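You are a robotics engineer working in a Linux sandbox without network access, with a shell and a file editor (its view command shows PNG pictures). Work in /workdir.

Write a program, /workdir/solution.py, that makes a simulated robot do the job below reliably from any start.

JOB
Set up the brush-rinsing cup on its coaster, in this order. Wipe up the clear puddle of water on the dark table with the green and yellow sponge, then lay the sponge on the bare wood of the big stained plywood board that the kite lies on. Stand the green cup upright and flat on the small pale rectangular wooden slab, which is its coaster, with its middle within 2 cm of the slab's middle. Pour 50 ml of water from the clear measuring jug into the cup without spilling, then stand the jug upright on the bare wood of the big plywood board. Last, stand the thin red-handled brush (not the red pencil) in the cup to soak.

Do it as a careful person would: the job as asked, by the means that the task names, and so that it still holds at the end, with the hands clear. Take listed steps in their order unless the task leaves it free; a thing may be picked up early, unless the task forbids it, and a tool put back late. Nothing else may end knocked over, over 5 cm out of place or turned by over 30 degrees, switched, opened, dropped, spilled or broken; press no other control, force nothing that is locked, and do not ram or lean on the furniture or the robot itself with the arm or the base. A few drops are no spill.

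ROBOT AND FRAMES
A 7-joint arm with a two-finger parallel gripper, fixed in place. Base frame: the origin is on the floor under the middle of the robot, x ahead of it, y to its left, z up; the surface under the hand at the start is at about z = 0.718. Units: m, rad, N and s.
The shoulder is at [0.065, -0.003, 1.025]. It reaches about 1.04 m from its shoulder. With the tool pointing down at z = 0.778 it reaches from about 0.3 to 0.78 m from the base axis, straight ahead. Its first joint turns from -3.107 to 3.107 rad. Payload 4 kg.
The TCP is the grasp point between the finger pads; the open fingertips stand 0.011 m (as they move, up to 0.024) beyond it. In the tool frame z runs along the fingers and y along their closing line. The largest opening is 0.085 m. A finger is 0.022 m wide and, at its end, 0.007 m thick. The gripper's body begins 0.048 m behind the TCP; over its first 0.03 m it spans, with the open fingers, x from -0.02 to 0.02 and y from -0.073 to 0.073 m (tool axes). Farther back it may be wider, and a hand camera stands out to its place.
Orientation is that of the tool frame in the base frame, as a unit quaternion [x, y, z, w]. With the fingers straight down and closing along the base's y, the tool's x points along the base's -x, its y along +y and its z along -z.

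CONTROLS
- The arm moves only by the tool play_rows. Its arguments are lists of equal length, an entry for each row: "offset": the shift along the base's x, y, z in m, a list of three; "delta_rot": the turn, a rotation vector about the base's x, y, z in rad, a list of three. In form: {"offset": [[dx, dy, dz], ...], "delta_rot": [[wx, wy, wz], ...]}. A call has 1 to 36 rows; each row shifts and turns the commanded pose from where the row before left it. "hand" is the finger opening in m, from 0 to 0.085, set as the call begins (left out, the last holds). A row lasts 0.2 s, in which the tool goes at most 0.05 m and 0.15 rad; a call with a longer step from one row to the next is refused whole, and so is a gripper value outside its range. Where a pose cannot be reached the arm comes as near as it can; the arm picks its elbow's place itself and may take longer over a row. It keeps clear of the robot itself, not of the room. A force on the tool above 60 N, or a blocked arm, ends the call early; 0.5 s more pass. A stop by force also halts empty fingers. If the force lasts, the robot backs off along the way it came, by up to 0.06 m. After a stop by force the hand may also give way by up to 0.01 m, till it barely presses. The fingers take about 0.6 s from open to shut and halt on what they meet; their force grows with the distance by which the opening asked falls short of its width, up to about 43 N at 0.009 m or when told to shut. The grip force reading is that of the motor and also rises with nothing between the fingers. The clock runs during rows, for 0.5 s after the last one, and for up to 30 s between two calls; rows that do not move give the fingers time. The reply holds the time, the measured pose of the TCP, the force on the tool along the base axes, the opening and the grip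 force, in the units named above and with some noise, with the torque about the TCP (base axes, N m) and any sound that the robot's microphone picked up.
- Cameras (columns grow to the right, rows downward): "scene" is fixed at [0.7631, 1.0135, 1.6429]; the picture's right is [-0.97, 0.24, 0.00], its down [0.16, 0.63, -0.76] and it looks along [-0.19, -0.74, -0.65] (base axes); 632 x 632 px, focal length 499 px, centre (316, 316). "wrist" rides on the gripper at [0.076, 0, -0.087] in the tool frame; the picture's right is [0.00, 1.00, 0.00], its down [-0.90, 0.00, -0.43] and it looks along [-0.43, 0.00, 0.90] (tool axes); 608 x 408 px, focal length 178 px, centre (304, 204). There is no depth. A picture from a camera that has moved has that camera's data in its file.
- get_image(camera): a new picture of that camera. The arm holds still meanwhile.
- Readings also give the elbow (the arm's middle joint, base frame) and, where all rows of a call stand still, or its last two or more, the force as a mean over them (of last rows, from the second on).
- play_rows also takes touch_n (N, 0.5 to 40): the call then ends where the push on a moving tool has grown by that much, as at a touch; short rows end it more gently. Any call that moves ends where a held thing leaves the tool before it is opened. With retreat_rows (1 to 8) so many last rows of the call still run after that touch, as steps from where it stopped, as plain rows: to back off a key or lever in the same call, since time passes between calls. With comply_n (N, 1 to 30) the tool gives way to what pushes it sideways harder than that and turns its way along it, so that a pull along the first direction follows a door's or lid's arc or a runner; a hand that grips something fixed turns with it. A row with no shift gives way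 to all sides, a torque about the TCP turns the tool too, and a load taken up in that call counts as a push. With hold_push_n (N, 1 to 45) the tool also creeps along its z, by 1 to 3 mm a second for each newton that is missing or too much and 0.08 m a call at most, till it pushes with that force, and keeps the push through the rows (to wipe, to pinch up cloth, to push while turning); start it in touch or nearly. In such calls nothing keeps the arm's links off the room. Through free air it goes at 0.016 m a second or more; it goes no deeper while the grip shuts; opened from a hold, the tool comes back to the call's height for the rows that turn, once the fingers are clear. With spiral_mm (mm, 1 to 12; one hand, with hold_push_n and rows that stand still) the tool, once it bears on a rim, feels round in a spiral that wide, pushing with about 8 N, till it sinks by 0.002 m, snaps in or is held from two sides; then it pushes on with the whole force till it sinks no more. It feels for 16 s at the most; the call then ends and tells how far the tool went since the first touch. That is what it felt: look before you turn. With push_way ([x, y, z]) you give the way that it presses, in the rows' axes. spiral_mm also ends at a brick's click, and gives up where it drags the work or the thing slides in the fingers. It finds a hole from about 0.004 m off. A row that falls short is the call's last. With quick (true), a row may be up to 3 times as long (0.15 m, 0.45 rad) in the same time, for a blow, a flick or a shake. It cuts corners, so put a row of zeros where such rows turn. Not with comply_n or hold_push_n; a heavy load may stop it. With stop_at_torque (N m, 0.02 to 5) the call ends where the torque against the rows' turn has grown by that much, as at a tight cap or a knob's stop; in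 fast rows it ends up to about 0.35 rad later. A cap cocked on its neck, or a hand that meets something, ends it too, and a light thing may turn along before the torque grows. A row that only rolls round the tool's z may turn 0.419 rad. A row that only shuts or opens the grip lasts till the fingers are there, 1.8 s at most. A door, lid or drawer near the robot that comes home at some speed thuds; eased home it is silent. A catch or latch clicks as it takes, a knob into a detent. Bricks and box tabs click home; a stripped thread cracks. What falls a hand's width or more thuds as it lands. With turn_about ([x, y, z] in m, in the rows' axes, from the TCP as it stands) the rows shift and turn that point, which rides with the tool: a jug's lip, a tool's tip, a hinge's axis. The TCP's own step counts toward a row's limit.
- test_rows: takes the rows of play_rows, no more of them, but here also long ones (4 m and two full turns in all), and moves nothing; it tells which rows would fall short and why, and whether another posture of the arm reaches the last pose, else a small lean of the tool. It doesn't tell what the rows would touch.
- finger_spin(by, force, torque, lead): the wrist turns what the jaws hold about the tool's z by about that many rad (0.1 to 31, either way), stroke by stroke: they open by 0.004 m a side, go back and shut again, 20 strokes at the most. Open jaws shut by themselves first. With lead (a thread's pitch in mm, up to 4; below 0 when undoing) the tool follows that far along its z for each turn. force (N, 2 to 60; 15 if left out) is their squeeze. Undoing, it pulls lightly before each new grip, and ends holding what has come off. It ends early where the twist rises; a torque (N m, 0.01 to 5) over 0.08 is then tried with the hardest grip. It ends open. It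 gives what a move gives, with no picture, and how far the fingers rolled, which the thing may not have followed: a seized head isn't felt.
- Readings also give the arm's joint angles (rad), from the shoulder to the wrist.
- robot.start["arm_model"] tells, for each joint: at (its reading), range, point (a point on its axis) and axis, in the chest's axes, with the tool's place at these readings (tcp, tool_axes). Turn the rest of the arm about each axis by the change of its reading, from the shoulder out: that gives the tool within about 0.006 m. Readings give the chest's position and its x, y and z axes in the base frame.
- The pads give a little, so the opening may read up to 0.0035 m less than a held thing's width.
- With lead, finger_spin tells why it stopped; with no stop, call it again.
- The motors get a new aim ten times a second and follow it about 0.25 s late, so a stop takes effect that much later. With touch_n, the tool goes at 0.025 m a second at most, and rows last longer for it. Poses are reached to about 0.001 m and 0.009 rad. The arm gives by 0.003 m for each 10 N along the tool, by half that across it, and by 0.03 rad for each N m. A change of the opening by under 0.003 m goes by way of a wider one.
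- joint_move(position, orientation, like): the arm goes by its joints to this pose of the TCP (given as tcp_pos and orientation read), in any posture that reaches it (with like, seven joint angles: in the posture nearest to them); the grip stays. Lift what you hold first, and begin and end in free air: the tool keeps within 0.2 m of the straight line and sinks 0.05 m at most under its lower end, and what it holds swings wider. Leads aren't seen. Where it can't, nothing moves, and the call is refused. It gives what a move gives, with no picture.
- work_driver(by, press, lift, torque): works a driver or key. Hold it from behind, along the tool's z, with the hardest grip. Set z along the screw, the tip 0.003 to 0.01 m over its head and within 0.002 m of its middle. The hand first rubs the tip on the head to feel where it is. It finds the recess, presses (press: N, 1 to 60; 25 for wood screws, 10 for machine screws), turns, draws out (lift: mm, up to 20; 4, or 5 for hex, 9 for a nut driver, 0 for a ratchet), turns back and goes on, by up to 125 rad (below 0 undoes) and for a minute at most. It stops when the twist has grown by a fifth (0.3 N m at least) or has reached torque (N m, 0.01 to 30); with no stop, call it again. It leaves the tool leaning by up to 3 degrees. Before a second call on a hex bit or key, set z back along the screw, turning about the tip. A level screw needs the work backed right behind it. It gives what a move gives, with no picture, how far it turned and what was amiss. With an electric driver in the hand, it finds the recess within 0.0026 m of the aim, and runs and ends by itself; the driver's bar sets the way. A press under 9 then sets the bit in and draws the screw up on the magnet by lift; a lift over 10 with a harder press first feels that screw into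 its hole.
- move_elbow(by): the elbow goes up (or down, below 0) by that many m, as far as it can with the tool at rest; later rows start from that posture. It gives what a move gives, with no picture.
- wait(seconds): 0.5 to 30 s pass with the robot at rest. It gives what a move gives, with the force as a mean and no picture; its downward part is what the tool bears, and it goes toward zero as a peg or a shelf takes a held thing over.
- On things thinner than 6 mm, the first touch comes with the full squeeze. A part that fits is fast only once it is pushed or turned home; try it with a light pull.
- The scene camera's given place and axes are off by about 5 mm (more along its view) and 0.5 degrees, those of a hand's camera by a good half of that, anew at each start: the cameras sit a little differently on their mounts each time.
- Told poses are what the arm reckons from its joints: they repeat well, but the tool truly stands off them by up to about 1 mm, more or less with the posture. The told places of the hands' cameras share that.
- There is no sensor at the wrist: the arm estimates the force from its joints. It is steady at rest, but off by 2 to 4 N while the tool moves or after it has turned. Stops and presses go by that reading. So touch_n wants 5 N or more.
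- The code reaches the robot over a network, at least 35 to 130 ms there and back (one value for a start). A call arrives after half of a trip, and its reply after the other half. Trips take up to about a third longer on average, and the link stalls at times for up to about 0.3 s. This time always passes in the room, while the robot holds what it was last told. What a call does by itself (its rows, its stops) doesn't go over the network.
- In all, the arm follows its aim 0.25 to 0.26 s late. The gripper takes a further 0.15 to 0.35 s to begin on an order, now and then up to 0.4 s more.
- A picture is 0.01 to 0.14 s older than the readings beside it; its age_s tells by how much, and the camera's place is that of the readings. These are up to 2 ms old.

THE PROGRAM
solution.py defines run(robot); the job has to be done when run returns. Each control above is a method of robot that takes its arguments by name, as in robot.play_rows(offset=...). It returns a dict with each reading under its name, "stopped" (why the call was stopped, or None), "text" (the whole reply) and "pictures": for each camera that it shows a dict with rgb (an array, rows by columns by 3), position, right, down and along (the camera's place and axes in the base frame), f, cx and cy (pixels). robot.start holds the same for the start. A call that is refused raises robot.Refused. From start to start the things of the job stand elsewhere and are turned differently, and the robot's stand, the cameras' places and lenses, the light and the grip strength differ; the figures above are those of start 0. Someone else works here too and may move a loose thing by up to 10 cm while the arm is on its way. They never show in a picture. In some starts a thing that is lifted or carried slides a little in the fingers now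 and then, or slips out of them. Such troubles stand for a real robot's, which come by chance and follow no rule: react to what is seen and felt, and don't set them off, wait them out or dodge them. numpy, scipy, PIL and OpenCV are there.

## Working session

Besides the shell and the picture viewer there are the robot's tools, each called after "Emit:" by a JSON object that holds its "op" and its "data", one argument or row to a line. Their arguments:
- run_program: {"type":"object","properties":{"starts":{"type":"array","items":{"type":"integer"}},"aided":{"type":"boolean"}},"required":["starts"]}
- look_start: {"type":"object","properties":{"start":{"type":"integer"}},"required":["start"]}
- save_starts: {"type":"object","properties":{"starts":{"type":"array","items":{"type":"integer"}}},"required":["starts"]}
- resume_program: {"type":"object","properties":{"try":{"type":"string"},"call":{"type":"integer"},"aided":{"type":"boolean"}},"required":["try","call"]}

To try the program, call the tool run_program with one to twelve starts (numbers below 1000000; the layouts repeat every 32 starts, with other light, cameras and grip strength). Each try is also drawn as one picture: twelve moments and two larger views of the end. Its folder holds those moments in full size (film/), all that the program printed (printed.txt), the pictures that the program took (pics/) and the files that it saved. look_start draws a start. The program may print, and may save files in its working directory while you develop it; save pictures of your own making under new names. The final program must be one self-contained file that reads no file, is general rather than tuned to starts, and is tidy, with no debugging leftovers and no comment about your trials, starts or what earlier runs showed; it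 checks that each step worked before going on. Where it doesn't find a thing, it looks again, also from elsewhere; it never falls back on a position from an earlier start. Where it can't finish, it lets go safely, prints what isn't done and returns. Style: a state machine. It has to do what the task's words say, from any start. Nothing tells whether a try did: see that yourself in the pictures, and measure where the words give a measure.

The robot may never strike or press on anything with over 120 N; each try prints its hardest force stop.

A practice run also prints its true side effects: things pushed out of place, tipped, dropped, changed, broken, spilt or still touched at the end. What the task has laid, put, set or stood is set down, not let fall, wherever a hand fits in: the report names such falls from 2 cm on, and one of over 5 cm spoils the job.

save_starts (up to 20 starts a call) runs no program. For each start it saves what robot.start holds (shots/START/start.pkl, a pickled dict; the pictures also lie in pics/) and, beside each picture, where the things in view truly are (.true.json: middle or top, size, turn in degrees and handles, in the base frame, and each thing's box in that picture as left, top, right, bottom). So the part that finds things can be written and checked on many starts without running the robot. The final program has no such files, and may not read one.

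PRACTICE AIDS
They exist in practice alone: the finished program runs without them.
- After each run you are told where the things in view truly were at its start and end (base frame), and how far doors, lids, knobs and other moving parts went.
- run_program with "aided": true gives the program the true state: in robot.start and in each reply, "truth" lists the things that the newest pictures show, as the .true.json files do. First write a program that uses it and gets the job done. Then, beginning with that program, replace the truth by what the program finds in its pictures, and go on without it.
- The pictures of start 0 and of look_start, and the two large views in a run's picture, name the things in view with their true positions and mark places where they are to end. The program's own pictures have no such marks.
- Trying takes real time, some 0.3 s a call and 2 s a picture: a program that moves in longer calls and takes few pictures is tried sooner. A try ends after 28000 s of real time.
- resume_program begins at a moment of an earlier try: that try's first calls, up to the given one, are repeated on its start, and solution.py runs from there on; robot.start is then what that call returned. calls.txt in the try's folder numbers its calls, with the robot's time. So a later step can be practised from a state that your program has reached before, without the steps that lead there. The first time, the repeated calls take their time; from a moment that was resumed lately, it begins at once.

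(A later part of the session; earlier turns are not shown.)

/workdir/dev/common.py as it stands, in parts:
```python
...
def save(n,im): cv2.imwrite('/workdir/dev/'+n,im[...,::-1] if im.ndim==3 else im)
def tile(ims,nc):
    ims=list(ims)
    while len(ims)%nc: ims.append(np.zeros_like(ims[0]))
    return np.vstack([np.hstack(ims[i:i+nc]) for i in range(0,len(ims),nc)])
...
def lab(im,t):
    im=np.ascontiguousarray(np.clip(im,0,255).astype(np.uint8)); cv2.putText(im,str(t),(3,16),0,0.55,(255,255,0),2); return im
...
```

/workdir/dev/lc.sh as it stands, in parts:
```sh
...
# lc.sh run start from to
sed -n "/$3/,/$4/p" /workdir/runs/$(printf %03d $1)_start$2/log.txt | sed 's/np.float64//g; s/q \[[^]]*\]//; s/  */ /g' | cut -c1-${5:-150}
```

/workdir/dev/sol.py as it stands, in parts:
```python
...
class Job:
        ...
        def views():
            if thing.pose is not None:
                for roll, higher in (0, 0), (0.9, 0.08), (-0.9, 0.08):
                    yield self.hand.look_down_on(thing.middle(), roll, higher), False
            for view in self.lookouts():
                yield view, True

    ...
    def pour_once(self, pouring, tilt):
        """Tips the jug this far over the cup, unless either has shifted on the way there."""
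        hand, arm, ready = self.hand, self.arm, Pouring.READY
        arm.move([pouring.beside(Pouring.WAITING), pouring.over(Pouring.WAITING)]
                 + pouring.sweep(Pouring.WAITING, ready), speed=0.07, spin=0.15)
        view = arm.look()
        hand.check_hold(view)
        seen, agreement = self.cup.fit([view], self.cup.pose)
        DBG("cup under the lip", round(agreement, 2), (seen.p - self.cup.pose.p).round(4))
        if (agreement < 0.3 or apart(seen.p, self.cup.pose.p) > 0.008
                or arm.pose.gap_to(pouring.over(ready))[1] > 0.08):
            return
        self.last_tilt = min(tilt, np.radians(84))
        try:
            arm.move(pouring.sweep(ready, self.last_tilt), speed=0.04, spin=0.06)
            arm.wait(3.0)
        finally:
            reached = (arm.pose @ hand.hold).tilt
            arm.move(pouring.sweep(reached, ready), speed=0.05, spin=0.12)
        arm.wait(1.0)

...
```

View /workdir/runs/012_start19/film.png

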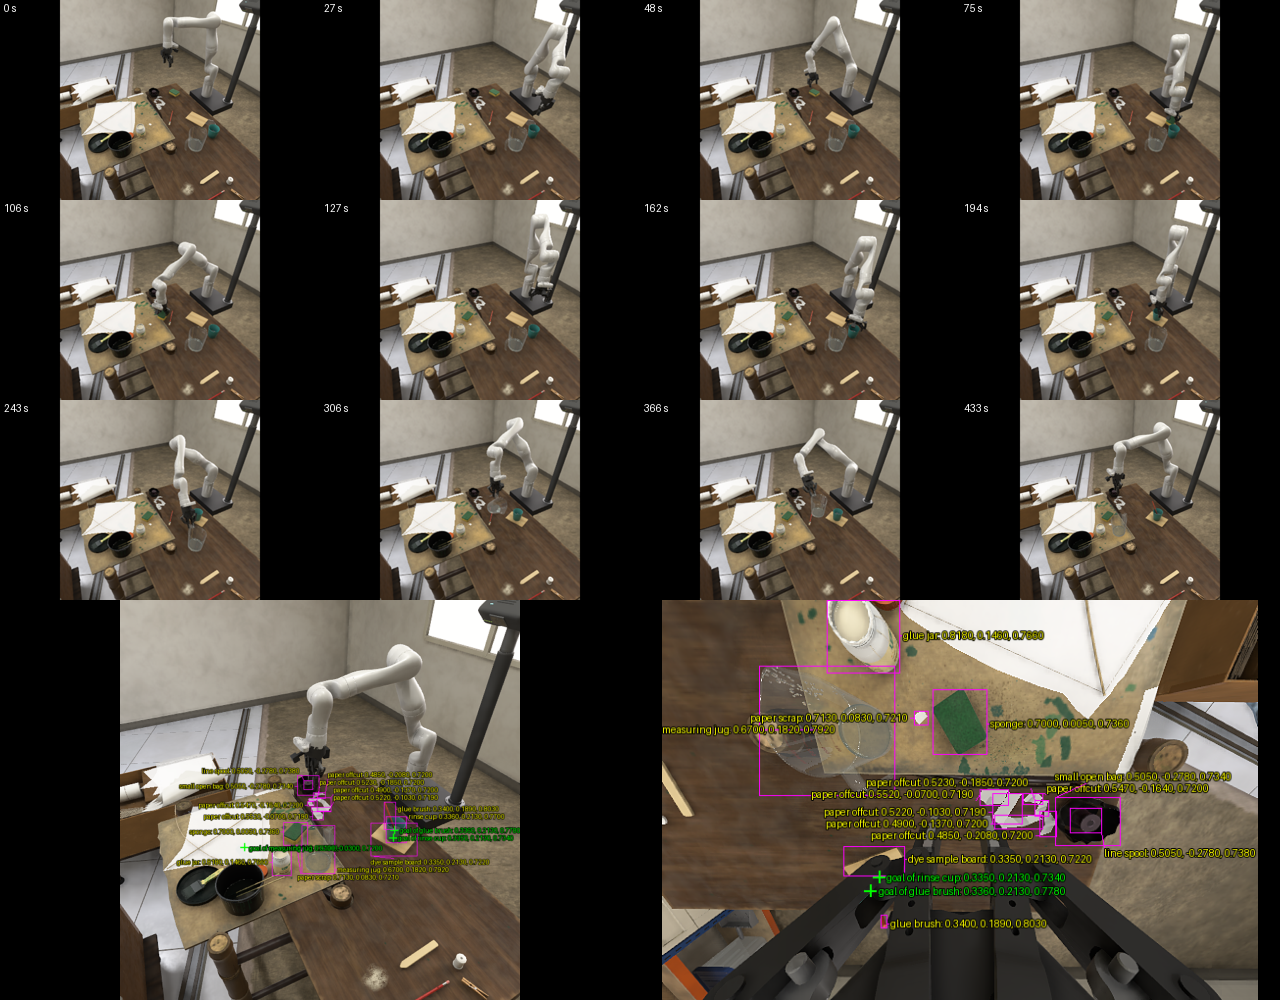

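```bash
cd /workdir/dev && export OMP_NUM_THREADS=1 OPENBLAS_NUM_THREADS=1; mkdir -p /tmp/m && cp sol.py mock.py common.py puddle.npy /tmp/m/ && (cd /tmp/m; nohup python3 mock.py "[(s,k and k+5*s) for k in range(11) for s in range(32)]" > /workdir/dev/mock.out 2>&1 &) ; python3 -c "
from common import *
a=views((12,19)); b=views((12,7))
save('a.png',tile([lab(a[20].rgb,20),lab(a[21].rgb,21),lab(a[29].rgb,29),lab(b[53].rgb,'b53')],2))"; for s in 7 8 19; do grep -h "CONTENT\|jug in hand\|^cup un\|^brush in\|^touch" ../runs/012_start$s/log.txt | sed 's/jug in hand/J/; s/\[[^]]*\] \[ *[-0-9.]* *\([-0-9.]*\).*/\1/; s/cup under the lip/U/; s/missing.*after//; s/  */ /g' | tr '\n' ';'; echo; done
```

```text
touch -0.0009;touch 0.0006;touch 0.0;touch 0.0004;J 0.93 -0.82;J 0.94 0.06;J 0.86 0.14;J 0.86 0.41;CONTENT 64.8 None;J 0.82 -0.64;U 0.85 [-0.0001 0.0003 0. ];J 0.86 0.73;CONTENT 64.4 68.0;J 0.86 -0.73;U 0.83 [-0.0005 0.0005 0. ];J 0.87 0.72;CONTENT 80.2 70.14;J 0.88 -0.97;U 0.82 [-0.0001 0.0007 0. ];J 0.92 0.96;CONTENT 99.6 72.29;J 0.87 -0.8;U 0.82 [-0.0001 0.0005 0. ];J 0.87 0.83;CONTENT 116.8 73.37;J 0.93 -0.62;touch 0.0001;touch -0.0007;touch -0.0002;touch -0.0008;touch -0.0011;brush in hand 0.0 0.92 83;brush in hand -0.0005 0.97 67;cup unmoved 0.6451612903225806 0.0;
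touch -0.0006;touch 0.0021;touch 0.0;touch 0.0002;J 0.95 -0.43;J 0.97 0.3;J 0.89 -0.;J 0.83 -0.;CONTENT 62.6 None;J 0.89 -0.76;U 0.9 [0.0006 0.0003 0. ];J 0.91 0.87;CONTENT 62.4 68.0;J 0.91 -0.94;U 0.93 [0.0007 0.0003 0. ];J 0.88 0.83;CONTENT 80.3 70.14;J 0.94 -0.73;U 0.92 [0.0009 0.0003 0. ];J 0.88 0.77;CONTENT 98.0 72.29;J 0.92 -0.83;U 0.89 [0.0007 0.0006 0. ];J 0.84 0.81;CONTENT 113.5 73.33;J 0.98 -6.9;touch -0.0002;touch -0.0006;brush in hand 0.0005 0.91 69;brush in hand 0.0 0.99 80;cup unmoved 0.6612903225806451 0.0;
touch 0.0013;touch 0.0009;touch 0.0243;touch 0.0241;touch 0.0241;touch 0.0241;touch -0.0002;touch 0.0005;J 0.97 -0.44;J 0.97 0.29;J 0.94 -9.68;J 0.83 -0.37;CONTENT 64.7 None;J 0.88 -0.62;U 1.0 [ 0.0012 -0.0005 0. ];J 0.86 0.64;CONTENT 65.0 68.0;J 0.85 -0.73;U 1.0 [ 0.0006 -0.001 0. ];J 0.87 0.67;CONTENT 80.6 70.14;J 0.89 -0.85;U 1.0 [ 0.001 -0.0011 0. ];J 0.88 0.92;CONTENT 104.4 72.29;J 0.89 -0.9;U 1.0 [ 0.0012 -0.0006 0. ];J 0.88 0.89;CONTENT 115.7 73.02;J 0.96 -0.57;touch 0.0009;touch -0.0005;brush in hand 0.001 1.01 80;brush in hand -0.001 0.99 68;cup unmoved 1.0 0.0;
```

View /workdir/dev/a.png

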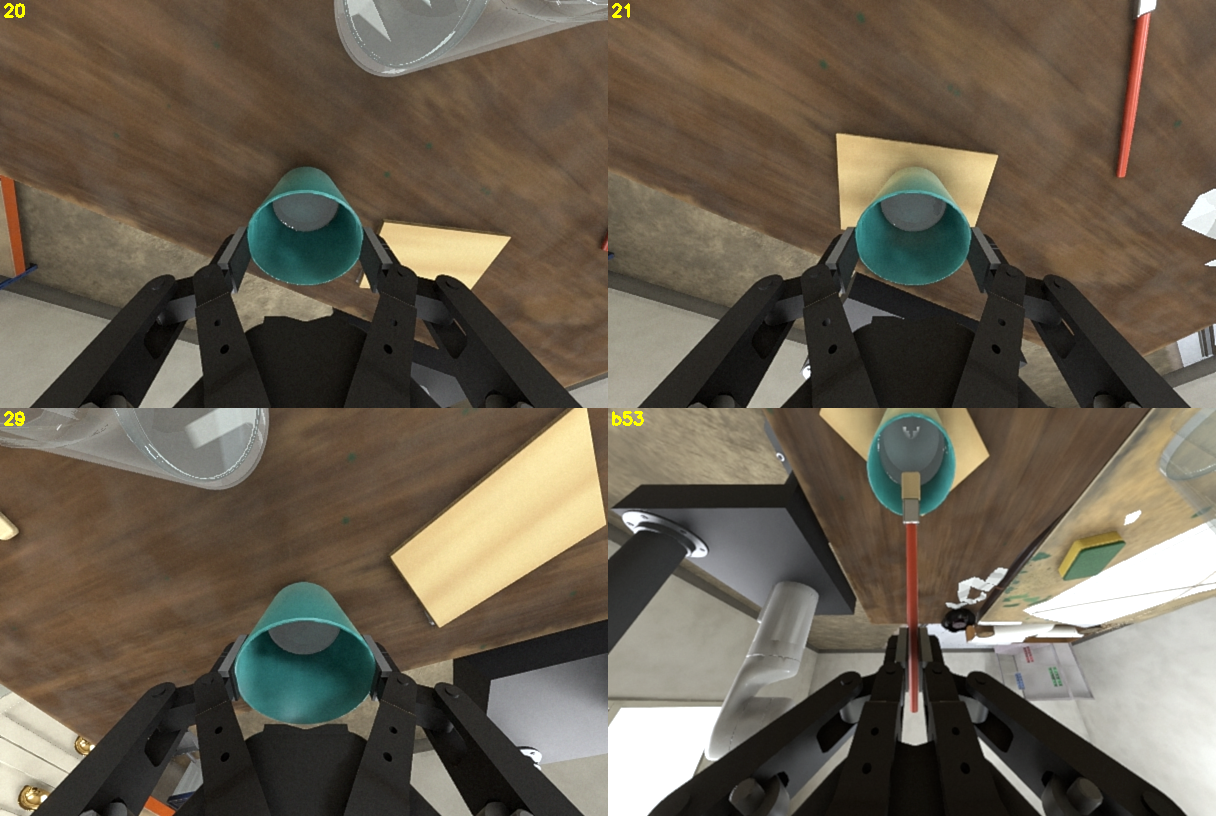

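```bash
cd /workdir/dev; cat mock.out | tail -40; wc -l parts/*.py; ps aux | grep mock | head
```

```text
   19 parts/00_head.py
   13 parts/05_const.py
   20 parts/07_dbg.py
   91 parts/10_geometry.py
  210 parts/20_camera.py
   76 parts/22_edges.py
  435 parts/30_things.py
  203 parts/40_arm.py
  216 parts/50_hand.py
  682 parts/60_job.py
 1965 total
agent     3964  0.0  0.0   4320  2648 ?        S    02:54   0:00 grep mock
```

```bash
cd /workdir/dev; cat parts/00_head.py parts/05_const.py parts/07_dbg.py parts/10_geometry.py parts/20_camera.py parts/22_edges.py
```

```text
"""Wipes up the puddle and sets up the brush-rinsing cup on its coaster."""

import collections
import contextlib
import copy
import enum
import itertools

import cv2
import numpy as np
from scipy import ndimage, optimize
from scipy.sparse import csgraph
from scipy.spatial import cKDTree
from scipy.spatial.transform import Rotation

UP = np.array([0.0, 0.0, 1.0])
TABLE_Z = 0.718
BOARD_Z = TABLE_Z + 0.002


AREA_LOW, AREA_HIGH = (0.12, -0.52), (0.92, 0.92)
TABLE_COLOUR = np.array([98.0, 78.0, 59.0])

WIDEST = 0.085
PAD_CORNER = np.array([-0.011, 0.0, 0.024])
MOUNT_SPREAD = [0.003, 0.003, 0.004, 0.006, 0.006, 0.006]
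FINGER_OUTLINE_OPEN = np.array([[0.26, 0.08], [0.50, 0.08], [0.78, 0.38], [1.15, 0.40],
                                [1.85, 1.10], [1.85, 1.30], [0.00, 1.30], [0.00, 0.60],
                                [0.40, 0.62], [0.26, 0.36]])
FINGER_OUTLINE_SHUT = np.array([[0.00, 0.02], [0.14, 0.02], [0.26, 0.22], [0.60, 0.33],
                                [1.60, 1.00], [1.85, 1.30], [0.00, 1.30], [0.00, 0.60],
                                [0.00, 0.62], [0.00, 0.36]])
def DBG(*a): print(*a,file=_LOG()); _LOG().flush()
_PICS=[]; _F=[]; _N=[0]
def _LOG():
    if not _F: _F.append(open('log.txt','w'))
    return _F[0]
_print=print
def _print2(*a,**k):
    _print(*a,**k)
    if 'file' not in k: DBG('PRINT',*a)
def DBG_PIC(arm):
    import json
    _N[0]+=1
    _PICS.append(dict(gap=arm.gap,mount=list(arm.mount),gains=[float(x) for x in arm.gains],p=list(arm.pose.p),R=arm.pose.R.tolist(),t=arm.reading['t'])); json.dump(_PICS,open('picmeta.json','w'))
    DBG('   pic',len(_PICS)-1)
def DBG_READING(arm,opt):
    l=arm.reading; _N[0]+=1
    extra={k:v for k,v in l.items() if k not in ('t','tcp_pos','contact_force','ft_torque','finger_gap','finger_force','joint angles','stopped','text','pictures','truth','arm_model','elbow','chest position','chest axes','orientation',"joints allow a turn about the tool's z of",'mean force')}
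    DBG('     .',_N[0],l['t'],l['tcp_pos'],'F',l['contact_force'],'g',l['finger_gap'],l['finger_force'],'q',np.round(l['joint angles'],1).tolist(),opt or '',str(extra).replace("the force on the tool changed by as much as was asked; the commanded pose now lies on the row's line, as far along as the tool go",'touch')[:250] if extra else '')
if __name__!='sol': print=_print2
else: DBG=print

# ---------------------------------------------------------------- geometry

def unit(v):
    v = np.asarray(v, float)
    return v / np.linalg.norm(v, axis=-1, keepdims=True)


def turn(vector):
    return Rotation.from_rotvec(vector).as_matrix()


def turn_between(start, end):
    return Rotation.from_matrix(end @ start.T).as_rotvec()


def wrap(angle):
    return (angle + np.pi) % (2 * np.pi) - np.pi


def heading(angle):
    return np.array([np.cos(angle), np.sin(angle), 0.0])


def bearing(v):
    return float(np.arctan2(v[1], v[0]))


def at_height(p, z):
    return np.array([p[0], p[1], z], float)


def apart(a, b):
    return float(np.hypot(a[0] - b[0], a[1] - b[1]))


def tool_axes(yaw, lean=0.0):
    """Fingers down with the camera's side toward yaw; lean points the fingers toward yaw."""
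    return turn(yaw * UP) @ np.diag([1.0, -1.0, -1.0]) @ turn([0, lean, 0])


def circle(radius, z, count=72):
    a = np.linspace(0, 2 * np.pi, count, endpoint=False)
    return np.c_[radius * np.cos(a), radius * np.sin(a), np.full(count, z)]


class Pose:
    """A rigid placement: origin p, and axes as the columns of R."""

    def __init__(self, p, R=None):
        self.p = np.array(p, float)
        self.R = np.eye(3) if R is None else np.array(R, float)

    def __matmul__(self, other):
        return Pose(self.p + self.R @ other.p, self.R @ other.R)

    def __call__(self, points):
        return np.asarray(points, float) @ self.R.T + self.p

    def inverse(self):
        return Pose(-self.R.T @ self.p, self.R.T)

    def shifted(self, by):
        return Pose(self.p + by, self.R)

    def raised_to(self, z):
        return Pose(at_height(self.p, z), self.R)

    def nudged(self, step):
        """Shifted and turned by six small numbers, in its own axes."""
        return self @ Pose(step[:3], turn(step[3:]))

    def toward(self, other, share):
        return Pose(self.p + share * (other.p - self.p),
                    turn(share * turn_between(self.R, other.R)) @ self.R)

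    def gap_to(self, other):
        return np.linalg.norm(other.p - self.p), np.linalg.norm(turn_between(self.R, other.R))

    @property
    def yaw(self):
        return bearing(self.R[:, 0])

    @property
    def tilt(self):
        return float(np.arccos(np.clip(self.R[2, 2], -1, 1)))


def standing(p, z, yaw=0.0):
    return Pose(at_height(p, z), turn(yaw * UP))


# ---------------------------------------------------------------- pictures

class Grid:
    """A level raster in the base frame; rows run along x, columns along y."""

    def __init__(self, low, high, step):
        self.low, self.step = np.array(low[:2], float), step
        self.x, self.y = np.meshgrid(np.arange(low[0], high[0], step),
                                     np.arange(low[1], high[1], step), indexing="ij")

    @classmethod
    def around(cls, p, half, step):
        return cls(np.asarray(p[:2]) - half, np.asarray(p[:2]) + half, step)

    def points(self, z):
        return np.dstack([self.x, self.y, np.full_like(self.x, z)])

    def places(self, mask):
        return np.c_[self.x[mask], self.y[mask]]

    def peak(self, layer):
        cell = np.unravel_index(np.argmax(layer), layer.shape)
        return np.array([self.x[cell], self.y[cell]])

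    def inside(self, polygon):
        corners = np.round((polygon - self.low)[:, ::-1] / self.step).astype(np.int32)
        return cv2.fillPoly(np.zeros(self.x.shape, np.uint8), [corners], 1) > 0

    def distance_to(self, p):
        return np.hypot(self.x - p[0], self.y - p[1])

    def read(self, layer, points, outside=0.0):
        cells = (np.asarray(points)[..., :2] - self.low) / self.step
        return ndimage.map_coordinates(layer.astype(np.float32), np.moveaxis(cells, -1, 0),
                                       order=1, cval=outside)


def sample(image, uv):
    uv = np.asarray(uv, np.float32)
    flat = uv.reshape(-1, uv.shape[-2], 2)
    out = cv2.remap(image, flat, None, cv2.INTER_LINEAR, borderMode=cv2.BORDER_CONSTANT)
    return out.reshape(uv.shape[:-1] + image.shape[2:])


def blur(image, sigma):
    return cv2.GaussianBlur(image.astype(np.float32), (0, 0), sigma)


def disc(radius):
    size = 2 * int(round(radius)) + 1
    return cv2.getStructuringElement(cv2.MORPH_ELLIPSE, (size, size))


def morph(mask, operation, radius):
    return cv2.morphologyEx(mask.astype(np.uint8), operation, disc(radius)) > 0


def blobs(mask, least):
    labels, count = ndimage.label(mask)
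    sizes = np.bincount(labels.ravel())
    return [labels == i for i in np.argsort(-sizes) if i and sizes[i] >= least]


class View:
    """One picture with the place of its camera."""

    def __init__(self, picture, mount=None, gains=1.0, gap=None):
        self.rgb = (np.asarray(picture["rgb"]) * gains).astype(np.float32)
        axes = np.c_[picture["right"], picture["down"], picture["along"]]
        self.told = Pose(picture["position"], Rotation.from_matrix(axes).as_matrix())
        self.pose = self.told if mount is None else self.told.nudged(mount)
        self.f = float(picture["f"])
        self.centre = np.array([picture["cx"], picture["cy"]]) - 0.5
        self.open = np.zeros(self.rgb.shape[:2], np.float32)
        self.open[2:-2, 2:-2] = 1
        if gap is not None:
            self.hide_fingers(gap)

    def hide_fingers(self, gap):
        share = np.clip(gap / WIDEST, 0, 1)
        outline = share * FINGER_OUTLINE_OPEN + (1 - share) * FINGER_OUTLINE_SHUT
        for side in (-1, 1):
            corners = outline * [side, 1] * self.f + self.centre
            cv2.fillPoly(self.open, [np.round(corners).astype(np.int32)], 0)

    def without(self, *bodies):
        """The same view, but blind where these convex bodies are in the way."""
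        view = copy.copy(self)
        view.open = self.open.copy()
        for points in bodies:
            hull = cv2.convexHull(np.round(self.project(points)).astype(np.int32))
            cv2.fillPoly(view.open, [hull], 0)
            cv2.polylines(view.open, [hull], True, 0, 5)
        return view

    def project(self, points):
        local = (np.asarray(points, float) - self.pose.p) @ self.pose.R
        nearest = 0.02 * np.abs(local[..., :2]).max(-1, keepdims=True) + 1e-6
        return self.f * local[..., :2] / np.maximum(local[..., 2:], nearest) + self.centre

    def rays(self, uv):
        xy = (np.asarray(uv, float) - self.centre) / self.f
        return unit(np.concatenate([xy, np.ones_like(xy[..., :1])], -1) @ self.pose.R.T)

    def on_level(self, uv, z):
        """The points at height z that these pixels show."""
        rays = self.rays(uv)
        return self.pose.p + rays * (z - self.pose.p[2]) / np.minimum(rays[..., 2:], -1e-6)

    def shows(self, uv):
        return sample(self.open, uv) > 0.99

    def colours(self, points):
        """What the picture shows at these points, and which of them it covers."""
        uv = self.project(points)
        return sample(self.rgb, uv), self.shows(uv)

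    def covers(self, points):
        return float(self.shows(self.project(points)).mean())


def brightness(rgb):
    return np.log(rgb.mean(-1) + 20)


def greenness(rgb):
    return np.log((rgb[..., 1] + 8) / (rgb[..., 0] + 8))


def paleness(rgb):
    """Rises where clear plastic or water veils the brown wood, whatever the light."""
    return np.log((rgb[..., 2] + 8) / (rgb[..., 0] + 8))


def sheen(rgb):
    return np.log(rgb[..., 2] + 20) - 0.5 * np.log(rgb[..., 0] + 20)


def pale_lines(view):
    layer = paleness(view.rgb)
    return np.clip(blur(layer, 0.7) - blur(layer, 1.6), -0.03, 0.03) * view.open


def tealness(rgb):
    return (rgb[..., 1] + rgb[..., 2]) / 2 - rgb[..., 0]


def redness(rgb):
    return rgb[..., 0] - 1.25 * rgb[..., 1]


def sponginess(rgb):
    """High for both the green and the yellow of the sponge."""
    return 2 * greenness(rgb) - paleness(rgb)


def is_teal(rgb):
    return (greenness(rgb) > 0.25) & (paleness(rgb) > greenness(rgb) - 0.15) & (rgb[..., 1] > 35)


def is_sponge(rgb):
    return (sponginess(rgb) > 0.5) & (paleness(rgb) < greenness(rgb) - 0.2) & (rgb[..., 1] > 35)


def is_red(rgb):
    return (greenness(rgb) < -0.48) & (rgb[..., 0] > 70)


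def is_pale_wood(rgb):
    return (rgb.mean(-1) > 115) & (paleness(rgb) < -0.22) & (np.abs(greenness(rgb) + 0.13) < 0.13)


def is_plywood(rgb):
    return (rgb.mean(-1) > 105) & (paleness(rgb) < -0.17) & (np.abs(greenness(rgb) + 0.1) < 0.1)


def is_table(rgb):
    return ((np.abs(brightness(rgb) - brightness(TABLE_COLOUR) + 0.1) < 0.4)
            & (np.abs(paleness(rgb) - paleness(TABLE_COLOUR)) < 0.14)
            & (np.abs(greenness(rgb) - greenness(TABLE_COLOUR) + 0.01) < 0.075))


def is_veiled(rgb):
    return (np.abs(paleness(rgb) + 0.13) < 0.19) & (np.abs(sponginess(rgb)) < 0.15)


def votes(views, test, points):
    """For each point: in how many views its colour passes the test, and how many show it."""
    passed, shown = 0, 0
    for view in views:
        rgb, seen = view.colours(points)
        passed, shown = passed + (test(rgb) & seen), shown + seen
    return passed, shown


def share_of(views, test, points):
    passed, shown = votes(views, test, points)
    return passed.sum() / max(shown.sum(), 1)


def colour_gains(views):
    """Factors that take the light's strength and cast out of the pictures."""
    grid = Grid(AREA_LOW, AREA_HIGH, 0.005)
    rgb = np.vstack([rgb[seen] for rgb, seen in (v.colours(grid.points(TABLE_Z)) for v in views)])
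    gains = TABLE_COLOUR.mean() / np.median(rgb.mean(-1))
    for _ in range(3):
        gains = TABLE_COLOUR / np.median(rgb[is_table(rgb * gains)], 0)
    return gains


def silhouette(view, pose, shape, count=90):
    """Points of a convex shape, spread evenly round its outline in this view."""
    uv = view.project(pose(shape))
    order = cv2.convexHull(uv.astype(np.float32), returnPoints=False).ravel()
    order = np.r_[order, order[0]]
    run = np.r_[0, np.cumsum(np.linalg.norm(np.diff(uv[order], axis=0), axis=1))]
    marks = np.linspace(0, run[-1], count, endpoint=False)
    return np.transpose([np.interp(marks, run, column) for column in shape[order].T])


class Edge:
    """What an outline looks like in a picture: a fall from inside to outside, or a bright line."""

    STEP = 0.25

    def __init__(self, view, layer, contrast, line=False, usable=True):
        self.view, self.layer, self.contrast = view, layer.astype(np.float32), contrast
        self.line, self.usable = line, usable

    def response(self, uv, normal, reach):
        """Offsets along the normals, and how strong the edge is there (1 is just enough)."""
        offsets = np.arange(-reach - 5, reach + 5.01, self.STEP)
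        spots = uv[:, None] + offsets[:, None] * normal[:, None]
        along = (normal[:, ::-1] * [1, -1])[:, None]
        profile = np.mean([sample(self.layer, spots + k * along) for k in range(-2, 3)], 0)
        order = 2 if self.line else 1
        sigma = (1.0 if self.line else 0.8) / self.STEP
        strength = -ndimage.gaussian_filter1d(profile - profile.mean(1, keepdims=True), sigma,
                                              axis=1, order=order) / self.STEP ** order
        strength *= ndimage.minimum_filter1d(self.view.shows(spots), 21, axis=1)
        inner = np.abs(offsets) <= reach
        return offsets[inner], strength[:, inner] / self.contrast

    def find(self, uv, reach):
        """Where the edge runs near a closed curve: pixels, normals, and which of them count."""
        tangent = unit(np.roll(uv, -1, 0) - np.roll(uv, 1, 0) + 1e-9)
        normal = np.c_[tangent[:, 1], -tangent[:, 0]]
        normal *= np.sign(np.sum(normal * (uv - uv.mean(0))))
        offsets, strength = self.response(uv, normal, reach)
        best = np.argmax(strength * (1 - 0.4 * (offsets / reach) ** 2), 1)
        best, rows = np.clip(best, 1, len(offsets) - 2), np.arange(len(uv))
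        left, peak, right = (strength[rows, best + k] for k in (-1, 0, 1))
        fine = np.clip((right - left) / np.maximum(2 * (2 * peak - left - right), 1e-6), -2, 2)
        found = uv + (offsets[best] + fine * self.STEP)[:, None] * normal
        return found, normal, (peak > 1) & self.usable


def fit_outlines(edges, pixels, spread, reaches=(8, 5, 3, 2)):
    """Finds the step from a guess that lays its outlines on their edges.

    pixels(step) gives a closed curve for each edge; spread tells how far off each number may be.
    Returns the step and, for each edge, the share of its points that agree.
    """
    scale = np.diag(spread)[:, np.nonzero(spread)[0]]
    values = np.zeros(scale.shape[1])
    for reach in reaches:
        targets = [edge.find(uv, reach) for edge, uv in zip(edges, pixels(scale @ values))]

        def offsets(v):
            return [np.sum((uv - found) * normal, 1) * counts
                    for uv, (found, normal, counts) in zip(pixels(scale @ v), targets)]

        values = optimize.least_squares(lambda v: np.concatenate(offsets(v) + [0.3 * v]), values,
                                        loss="cauchy", f_scale=0.2 * reach, max_nfev=20).x
    agreement = [np.mean((np.abs(e) < 1.0) & t[2]) for e, t in zip(offsets(values), targets)]
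    return scale @ values, np.array(agreement)


def fit_pose(edges, curves, pose, spread, reaches=(8, 5, 3, 2)):
    """Moves a thing until its curves lie on their edges. Returns its pose and the agreement."""
    step, agreement = fit_outlines(
        edges, lambda s: [e.view.project(pose.nudged(s)(c)) for e, c in zip(edges, curves)],
        spread, reaches)
    return pose.nudged(step), agreement
```

```bash
cd /workdir/dev; cat parts/30_things.py
```

```text
# ---------------------------------------------------------------- things

def box(length, width, height):
    """The corners of a box that stands on its origin."""
    return np.array([[x, y, z] for x in (-0.5, 0.5) for y in (-0.5, 0.5) for z in (0, 1)]
                    ) * [length, width, height]


def patch(xs, ys, z):
    return np.array([[x, y, z] for x in xs for y in ys], float)


def box_surface(length, width, height):
    xs, ys = (np.linspace(-d / 2, d / 2, int(d / 0.008) + 2) for d in (length, width))
    return np.vstack([patch(xs, ys, z) for z in np.arange(height, 0, -0.015)])


def rectangle(length, width, z):
    """Points along the edges of a level rectangle."""
    xs, ys = (np.linspace(-d / 2, d / 2, int(d / 0.005) + 2) for d in (length, width))
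    return np.vstack([patch(xs, ys[[0, -1]], z), patch(xs[[0, -1]], ys, z)])


def vessel_surface(foot_radius, rim_radius, height):
    rings = np.linspace((foot_radius, 0), (rim_radius, height), int(height / 0.012) + 1)
    return np.vstack([circle(radius, z, 32) for radius, z in rings])


def best_rectangle(grid, evidence, length, width):
    """The pose at which a rectangle has the most evidence inside and the least round it."""
    border = 0.012
    half = int((np.hypot(length, width) / 2 + border) / grid.step) + 2
    x, y = np.mgrid[-half:half + 1, -half:half + 1] * grid.step
    best = (-np.inf, None)
    for yaw in np.radians(np.arange(-90, 90, 6)):
        beyond = np.maximum(np.abs(x * np.cos(yaw) + y * np.sin(yaw)) - length / 2,
                            np.abs(y * np.cos(yaw) - x * np.sin(yaw)) - width / 2)
        inside, around = beyond <= 0, (beyond > 0) & (beyond < border)
        score = cv2.filter2D(evidence, -1, inside / inside.sum() - around / around.sum(),
                             borderType=cv2.BORDER_REPLICATE)
        if score.max() > best[0]:
            best = (score.max(), standing(grid.peak(score), TABLE_Z, yaw))
    return best[1]


class Thing:
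    """A thing of the job, with its convex shape and points all over its surface."""

    name, shape, surface = "", None, None
    SLIDES, REACHES = [0.01, 0.01, 0, 0, 0, 0.15], (8, 5, 3, 2)
    RASTER = 0.004

    def __init__(self, slab=None):
        self.pose, self.slab = None, slab

    def body(self):
        return self.pose(self.shape)

    def middle(self):
        return self.body().mean(0)

    def edge(self, view):
        raise NotImplementedError

    def curve(self, view, pose):
        return silhouette(view, pose, self.shape)

    def slides(self, views, pose):
        """How far a guess may be off, in the ways that these views can tell."""
        return self.SLIDES

    def resting(self, spot, yaw=0.0):
        """Its pose where it rests at a spot: on the slab, or else on the table."""
        on_slab = self.slab and self.slab.pose and self.slab.distance(spot) < 0
        return standing(spot, TABLE_Z + (Slab.HEIGHT if on_slab else 0), yaw)

    def fit(self, views, pose):
        """The pose tuned to these views, and how well the best of them agrees."""
        shares = np.array([view.covers(pose(self.curve(view, pose))) for view in views])
        views = [view for view, share in zip(views, shares) if share > 0.3]
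        if not views:
            return pose, 0.0
        pose, agreement = fit_pose([self.edge(view) for view in views],
                                   [self.curve(view, pose) for view in views],
                                   pose, self.slides(views, pose), self.REACHES)
        return pose, np.max(agreement / np.maximum(shares[shares > 0.3], 0.8))

    def area(self, anywhere):
        if anywhere or self.pose is None:
            return Grid(AREA_LOW, AREA_HIGH, self.RASTER)
        return Grid.around(self.middle(), 0.22, self.RASTER)

    def guess(self, views, grid):
        """Roughly the pose within the grid that suits these views best."""
        raise NotImplementedError

    def looks_right(self, views, pose):
        """Whether what lies within its outline there is like this thing."""
        raise NotImplementedError

    def search(self, views, anywhere=False, least_agreement=0.55):
        """Its pose as these views show it, or None. As a rule it is sought near its last place."""
        fits = [self.fit(views, self.guess(views, self.area(anywhere)))]
        if self.pose is not None:
            fits.append(self.fit(views, self.resting(self.pose.p, self.pose.yaw)))
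            if fits[1][1] > fits[0][1] - 0.03:
                fits.reverse()
        DBG(self.name, *[(round(a, 2), p.p.round(4).tolist(), round(np.degrees(p.yaw), 1), bool(self.looks_right(views, p))) for p, a in fits])
        return next((pose for pose, agreement in fits
                     if agreement > least_agreement and self.looks_right(views, pose)), None)

    def in_hand(self, view, tool, pose):
        """Its pose in the fingers, given the one expected, or None where it has left them."""
        return pose if self.looks_right([view], pose) else None


class Slab(Thing):
    name = "slab"
    LENGTH, WIDTH, HEIGHT = 0.16, 0.11, 0.009
    shape, surface = box(LENGTH, WIDTH, HEIGHT), box_surface(LENGTH, WIDTH, HEIGHT)

    def edge(self, view):
        return Edge(view, view.rgb[..., 0], 10)

    def guess(self, views, grid):
        passed, shown = votes(views, is_pale_wood, grid.points(TABLE_Z + self.HEIGHT))
        return best_rectangle(grid, (passed + 0.05) / (shown + 0.1), self.LENGTH, self.WIDTH)

    def looks_right(self, views, pose):
        inner, outer = (pose(rectangle(self.LENGTH + d, self.WIDTH + d, self.HEIGHT))
                        for d in (-0.016, 0.03))
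        return share_of(views, is_table, inner) < 0.15 and share_of(views, is_pale_wood, outer) < 0.2

    def distance(self, points):
        """How far these points lie outside its edges, seen from above."""
        local = (np.asarray(points)[..., :2] - self.pose.p[:2]) @ self.pose.R[:2, :2]
        return (np.abs(local) - [self.LENGTH / 2, self.WIDTH / 2]).max(-1)


class Sponge(Thing):
    name = "sponge"
    LENGTH, WIDTH, HEIGHT = 0.097, 0.065, 0.03
    shape = (box(LENGTH - 0.02, WIDTH - 0.02, HEIGHT)[:, None] + circle(0.01, 0, 16)).reshape(-1, 3)
    surface = box_surface(LENGTH, WIDTH, HEIGHT)
    REACHES = (12, 8, 5, 3)

    def edge(self, view):
        return Edge(view, np.clip(sponginess(view.rgb), 0.2, 0.6), 0.04)

    def guess(self, views, grid):
        passed, shown = votes(views, is_sponge, grid.points(TABLE_Z + 0.7 * self.HEIGHT))
        pose = best_rectangle(grid, passed / (shown + 0.1), self.LENGTH, self.WIDTH)
        return self.resting(pose.p, pose.yaw)

    def looks_right(self, views, pose):
        return share_of(views, lambda rgb: sponginess(rgb) > 0.25, pose(self.surface)) > 0.6


class Cup(Thing):
    name = "cup"
    RADIUS, FOOT, HEIGHT = 0.0393, 0.032, 0.0847
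    BORE, TAPER, FLOOR = 0.0308, 0.074, 0.003
    shape = np.vstack([circle(RADIUS, HEIGHT), circle(FOOT, 0.002)])
    surface = vessel_surface(FOOT, RADIUS, HEIGHT)
    SLIDES, REACHES = [0.01, 0.01, 0, 0, 0, 0], (16, 8, 4, 2)
    RASTER = 0.003

    def edge(self, view):
        return Edge(view, tealness(view.rgb), 5)

    def guess(self, views, grid):
        """At the rim's height, its mouth is the widest round within the teal."""
        passed, shown = votes(views, is_teal, grid.points(TABLE_Z + self.HEIGHT + 0.004))
        teal = morph(passed > 0.5 * shown, cv2.MORPH_CLOSE, 2)
        for largest in blobs(teal, 1)[:1]:
            teal = grid.inside(cv2.convexHull(grid.places(largest).astype(np.float32))[:, 0])
        return self.resting(grid.peak(blur(ndimage.distance_transform_edt(teal), 1.0)))

    def looks_right(self, views, pose):
        return share_of(views, is_teal, pose(self.surface)) > 0.25

    def seems_unmoved(self, view):
        """Whether as much of its rim as this view covers is where it was."""
        inner, outer = (self.pose(circle(radius, self.HEIGHT)) for radius in (0.033, 0.048))
        DBG("cup unmoved", share_of([view], is_teal, inner), share_of([view.without(self.body())], is_teal, outer))
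        return (share_of([view], is_teal, inner) > 0.6
                and share_of([view.without(self.body())], is_teal, outer) < 0.15)

    def content(self, view):
        """The millilitres of water in it, read from the water line on its far wall."""
        def water_line(height):
            return view.project(self.pose(circle(self.BORE + self.TAPER * height, height)))

        fits = []
        for start in np.arange(0.012, 0.08, 0.008):
            mouth = view.on_level(water_line(start), self.pose.p[2] + self.HEIGHT) - self.pose.p
            visible = np.hypot(mouth[:, 0], mouth[:, 1]) < 0.031
            if visible.mean() > 0.12:
                edge = Edge(view, -paleness(view.rgb), 0.05, usable=visible)
                (rise,), (agreement,) = fit_outlines([edge], lambda s: [water_line(start + s[0])],
                                                     [0.02], (3, 2, 2))
                fits.append((agreement / visible.mean() - 10 * abs(rise), start + rise))
        DBG("level", np.round(sorted(fits)[-3:], 4).tolist())
        if not fits or max(fits)[0] < 0.6:
            raise Trouble("the water line in the cup is not to be seen")
        low, high = self.BORE + self.TAPER * np.array([self.FLOOR, max(fits)[1]])
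        return 1e6 * np.pi * (high ** 3 - low ** 3) / (3 * self.TAPER)


class Jug(Thing):
    """Its x points to the spout; the handle is on the other side."""

    name = "jug"
    RADIUS, FOOT, HEIGHT = 0.0588, 0.052, 0.1446
    RIM = circle(RADIUS + np.interp(np.abs(wrap(np.radians(np.arange(0, 360, 3)))),
                                    np.radians([0, 4, 8, 12, 16, 22, 28, 44]),
                                    [0.0113, 0.0109, 0.009, 0.0069, 0.0048, 0.0023, 0.0009, 0]),
                 HEIGHT, 120)
    HANDLE = np.vstack([patch(np.linspace(-0.068, -0.097, 5), [-0.006, 0.006], 0.13)]
                       + [patch([-0.097], [-0.006, 0.006], z) for z in np.arange(0.04, 0.13, 0.01)])
    LIP, WATER_EDGE = RIM[0], (0.048, 0.018)
    REACHES, RASTER = (4, 3, 2), 0.002
    shape = np.vstack([RIM, circle(FOOT, 0.0)])
    surface = np.vstack([vessel_surface(FOOT, RADIUS, HEIGHT), LIP, HANDLE * [1.05, 1.8, 1]])

    def edge(self, view):
        return Edge(view, sheen(view.rgb), 0.005, line=True)

    def curve(self, view, pose):
        return self.RIM

    def slides(self, views, pose):
        spout = pose(self.RIM[range(-6, 7)])
        return self.SLIDES if any(view.covers(spout) > 0.9 for view in views) else Cup.SLIDES

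    def guess(self, views, grid):
        """Its rim and the edge of its water are two pale rings, one above the other."""
        def lines(points):
            return sum(sample(ridge, view.project(points)) for view, ridge in zip(views, ridges))

        def rings(radius, height, width):
            ring = np.exp(-((np.hypot(*np.mgrid[-34:35, -34:35]) * grid.step - radius) / width) ** 2)
            return cv2.filter2D(lines(grid.points(TABLE_Z + height)), -1, ring,
                                borderType=cv2.BORDER_CONSTANT).clip(0)

        def likeness(pose):
            beside = [pose.shifted(pose.R @ [0, y, 0]) for y in (-0.028, 0, 0.028)]
            veil = 0
            for view in views:
                rgb, seen = view.colours([side(self.HANDLE) for side in beside])
                left, handle, right = paleness(rgb)
                clear = seen.all(0) & is_veiled(rgb[1]) & (rgb[1].mean(-1) < 190)
                veil += np.mean(np.clip(handle - (left + right) / 2, 0, 0.1) * clear)
            return lines(pose(self.RIM)).sum() + 3 * veil

        ridges = [pale_lines(view) for view in views]
        spot = grid.peak(rings(self.RADIUS, self.HEIGHT, 0.002) * rings(*self.WATER_EDGE, 0.003))
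        return max((self.resting(spot, yaw) for yaw in np.radians(np.arange(0, 360, 4))), key=likeness)

    def looks_right(self, views, pose):
        radius, height = self.WATER_EDGE
        rings = pose([circle(radius + wider, height) for wider in (-0.002, 0, 0.002)])
        marks = [(sample(pale_lines(view), view.project(rings)).max(0) > 0.008)[view.colours(rings[1])[1]]
                 for view in views]
        self.dbg = sum(m.sum() for m in marks) / max(1, sum(map(len, marks)))  # DBG
        return sum(m.sum() for m in marks) > 0.55 * sum(len(m) for m in marks)

    def in_hand(self, view, tool, pose):
        """The jug can swing down between the pads, so its rim is sought at many angles."""
        edge, rim = self.edge(view), (tool.inverse() @ pose)(self.RIM)
        spread = [0.004, 0.001, 0.004, 0.005, 0.2, 0.005]
        best = (0.0, None)
        for swing in np.radians([0, 4, -4, 8, -8, *range(12, 50, 4)]):
            moved, (agreement,) = fit_pose([edge], [rim], tool.nudged([0, 0, 0, 0, -swing, 0]),
                                           spread, (12, 8, 5, 3, 2))
            best = max(best, (agreement, moved), key=lambda entry: entry[0])
            if agreement > 0.75:
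                break
        DBG("jug in hand", round(best[0], 2), ((best[1].p - tool.p) @ tool.R).round(4), np.degrees(turn_between(tool.R, best[1].R) @ tool.R).round(2))
        return best[1] @ tool.inverse() @ pose if best[0] > 0.5 else None


class Brush(Thing):
    """Its origin is the tip of the bristles, and its x points out of them."""

    name = "brush"
    LENGTH, HEAD, THICKNESS = 0.173, 0.038, 0.007
    shape = box(LENGTH, 0.013, THICKNESS) - [LENGTH / 2, 0, THICKNESS / 2]
    surface = patch(np.linspace(-LENGTH, 0, 24), [0], 0)
    BRISTLES = patch(np.linspace(-0.015, -0.005, 5), [-0.003, 0, 0.003], 0)
    FERRULE = patch(np.linspace(-0.033, -0.025, 4), [-0.003, 0, 0.003], 0)
    RASTER = 0.0015

    def search(self, views, anywhere=False, least_agreement=0.5):
        """Looks for a red stick with a metal ferrule and pale bristles, which no pencil has."""
        grid = self.area(anywhere)
        level = TABLE_Z + self.THICKNESS / 2
        passed, shown = votes(views, is_red, grid.points(level))
        best = (least_agreement, None)
        for blob in blobs(morph(passed > 0.4 * shown, cv2.MORPH_CLOSE, 3), 120):
            places = grid.places(blob)
            middle = places.mean(0)
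            axes = np.linalg.svd(places - middle, full_matrices=False)[2]
            along, across = axes @ (places - middle).T
            if not 0.07 < np.ptp(along) < 0.15 or across.std() > 0.004:
                continue
            for way, end in (axes[0], along.max()), (-axes[0], -along.min()):
                pose = standing(middle + (end + self.HEAD) * way, level, bearing(way))
                score = (share_of(views, is_pale_wood, pose(self.BRISTLES))
                         * share_of(views, lambda rgb: paleness(rgb) > -0.3, pose(self.FERRULE)))
                DBG("brush", round(score, 2), round(np.ptp(along), 3), pose.p.round(4))
                best = max(best, (score, pose), key=lambda entry: entry[0])
        return best[1]

    def in_hand(self, view, tool, pose):
        """The end of the red shows how far it has slid, and its width how far it has swung."""
        xs, ys = np.arange(-0.095, 0.01, 0.0005), np.arange(-0.009, 0.009, 0.0001)
        red = redness(view.colours(pose(patch(xs, ys, 0)).reshape(len(xs), -1, 3))[0])
        shaft = ndimage.gaussian_filter(red, (2, 10)).max(1)
        if shaft[:30].mean() < 25:
            return None
        end = 30 + np.argmax(shaft[30:] < 0.5 * shaft[:30].mean())
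        slope = ndimage.gaussian_filter1d(red[:end].mean(0), 4, order=1)
        farther = self.THICKNESS / max(ys[slope.argmin()] - ys[slope.argmax()], 0.004)
        neck = pose([xs[end], 0, 0])
        if abs(farther - 1) > 0.12:
            neck = view.pose.p + farther * (neck - view.pose.p)
        along = unit(neck - pose(pose.inverse()(tool(PAD_CORNER)) * [1, 0, 0]))
        across = unit(pose.R[:, 1] - (pose.R[:, 1] @ along) * along)
        DBG("brush in hand", round(xs[end] + self.HEAD, 4), round(farther, 2), round(shaft[:30].mean()))
        return Pose(neck + self.HEAD * along, np.c_[along, across, np.cross(along, across)])

    def stands_in(self, cup, views):
        """Whether every view shows its handle leaning out of the cup, in one and the same way."""
        def likeness(yaw, lean):
            up = np.sin(lean) * heading(yaw) + np.cos(lean) * UP
            rest = cup.pose.p + cup.HEIGHT * UP + 0.0335 * heading(yaw)
            shaft = rest + np.linspace(0.005, 0.06, 12)[:, None] * up
            return min(sample(red, view.project(shaft)).mean() for view, red in zip(views, reds))

        reds = [morph(is_red(v.rgb), cv2.MORPH_DILATE, 2).astype(np.float32) for v in views]
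        best = max(likeness(yaw, lean) for yaw in np.radians(np.arange(0, 360, 3))
                   for lean in np.radians(np.arange(6, 42, 4)))
        DBG("brush stands", best)
        return best > 0.7


def find_water(views, grid, least_area):
    """The wet patches of the table, largest first. Water looks pale from every side; gloss not."""
    veil, light, tint = np.full((3, *grid.x.shape), np.inf)
    table = 0
    for view in views:
        rgb, seen = view.colours(grid.points(TABLE_Z))
        rgb, seen = blur(rgb, 1.0), ndimage.minimum_filter(seen, 5)
        wood = seen & is_table(rgb)
        table = table + 2.0 * wood - seen
        if wood.any():
            for least, measure in (veil, paleness), (light, brightness), (tint, sponginess):
                layer = measure(rgb)
                np.minimum(least, layer - np.median(layer[wood]), out=least, where=seen)
    wet = (np.abs(veil - 0.28) < 0.16) & (np.abs(light - 0.2) < 0.35) & (tint < 0.04)
    wet = morph(wet, cv2.MORPH_OPEN, 1)
    patches = []
    for blob in blobs(wet, least_area / grid.step ** 2):
        around = morph(blob, cv2.MORPH_DILATE, 0.012 / grid.step) & ~wet & np.isfinite(veil)
        if around.any() and np.mean(table[around] >= 0) > 0.7:
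            patches.append(grid.places(ndimage.binary_fill_holes(blob)))
    return patches


class Ground:
    """Where the table and the big board are bare."""

    def __init__(self):
        self.grid = Grid(AREA_LOW, AREA_HIGH, 0.003)
        self.table, self.board = np.zeros((2, *self.grid.x.shape), bool)

    def map_table(self, views, unblocked_views, puddle):
        """What the things of the job stand on counts as table."""
        points = self.grid.points(TABLE_Z)
        passed, shown = votes(unblocked_views, is_table, points)
        bare = (passed >= 0.5 * shown) & (votes(views, is_table, points)[1] > 0)
        bare |= cKDTree(puddle).query(points[..., :2], distance_upper_bound=0.01)[0] < 0.01
        self.table = blur(bare, 1.5) > 0.5

    def map_board(self, view):
        """Notes the bare plywood as far as this view covers it; specks of stain don't count."""
        rgb, seen = view.colours(self.grid.points(BOARD_Z))
        seen &= self.grid.distance_to(view.pose.p) < 1.3 * (view.pose.p[2] - BOARD_Z)
        bare = np.where(seen, is_plywood(rgb), self.board)
        bare = morph(morph(bare, cv2.MORPH_OPEN, 1), cv2.MORPH_CLOSE, 2)
        bare &= ~(seen & (rgb.min(-1) > 170) & ~is_plywood(rgb))
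        areas = blobs(morph(bare, cv2.MORPH_OPEN, 5), 0.03 / self.grid.step ** 2)
        if areas:
            self.board = areas[0]

    def is_on_board(self, thing):
        board = ndimage.binary_fill_holes(self.board)
        foot = thing.surface[thing.surface[:, 2] < 0.02]
        return self.grid.read(board, thing.pose(foot)).mean() > 0.9

    def board_spot(self, taken):
        """The middle of the roomiest bare wood near the robot, clear of (place, radius) pairs."""
        bare = self.board.copy()
        for place, radius in taken:
            bare &= self.grid.distance_to(place) > radius
        room = ndimage.distance_transform_edt(np.pad(bare, 1))[1:-1, 1:-1] * self.grid.step
        if room.max() < 0.05:
            raise Trouble("no bare wood is free on the big board")
        reach = self.grid.distance_to([0, 0])
        roomiest = self.grid.peak(room - 0.08 * reach)
        return self.grid.peak(np.minimum(room, 0.08) - 0.06 * reach
                              - (self.grid.distance_to(roomiest) > 0.02))


def fit_mount(views, things):
    """How the hand camera sits on its mount: the step that makes its views of things agree."""
    pairs = [(view, k, thing.curve(view, thing.pose))
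             for view in views for k, thing in enumerate(things)]
    pairs = [(view, k, curve) for view, k, curve in pairs if view.covers(things[k].pose(curve)) > 0.5]

    def pixels(step):
        for view in views:
            view.pose = view.told.nudged(step[:6])
        poses = [thing.pose.nudged(s) for thing, s in zip(things, step[6:].reshape(-1, 6))]
        return [view.project(poses[k](curve)) for view, k, curve in pairs]

    step, agreement = fit_outlines([things[k].edge(view) for view, k, _ in pairs], pixels,
                                   MOUNT_SPREAD + sum((thing.SLIDES for thing in things), []),
                                   (12, 8, 5, 3, 2))
    pixels(step)
    DBG("mount", np.round(step[:6] * 1000, 2), agreement.round(2))
    return step[:6]
```

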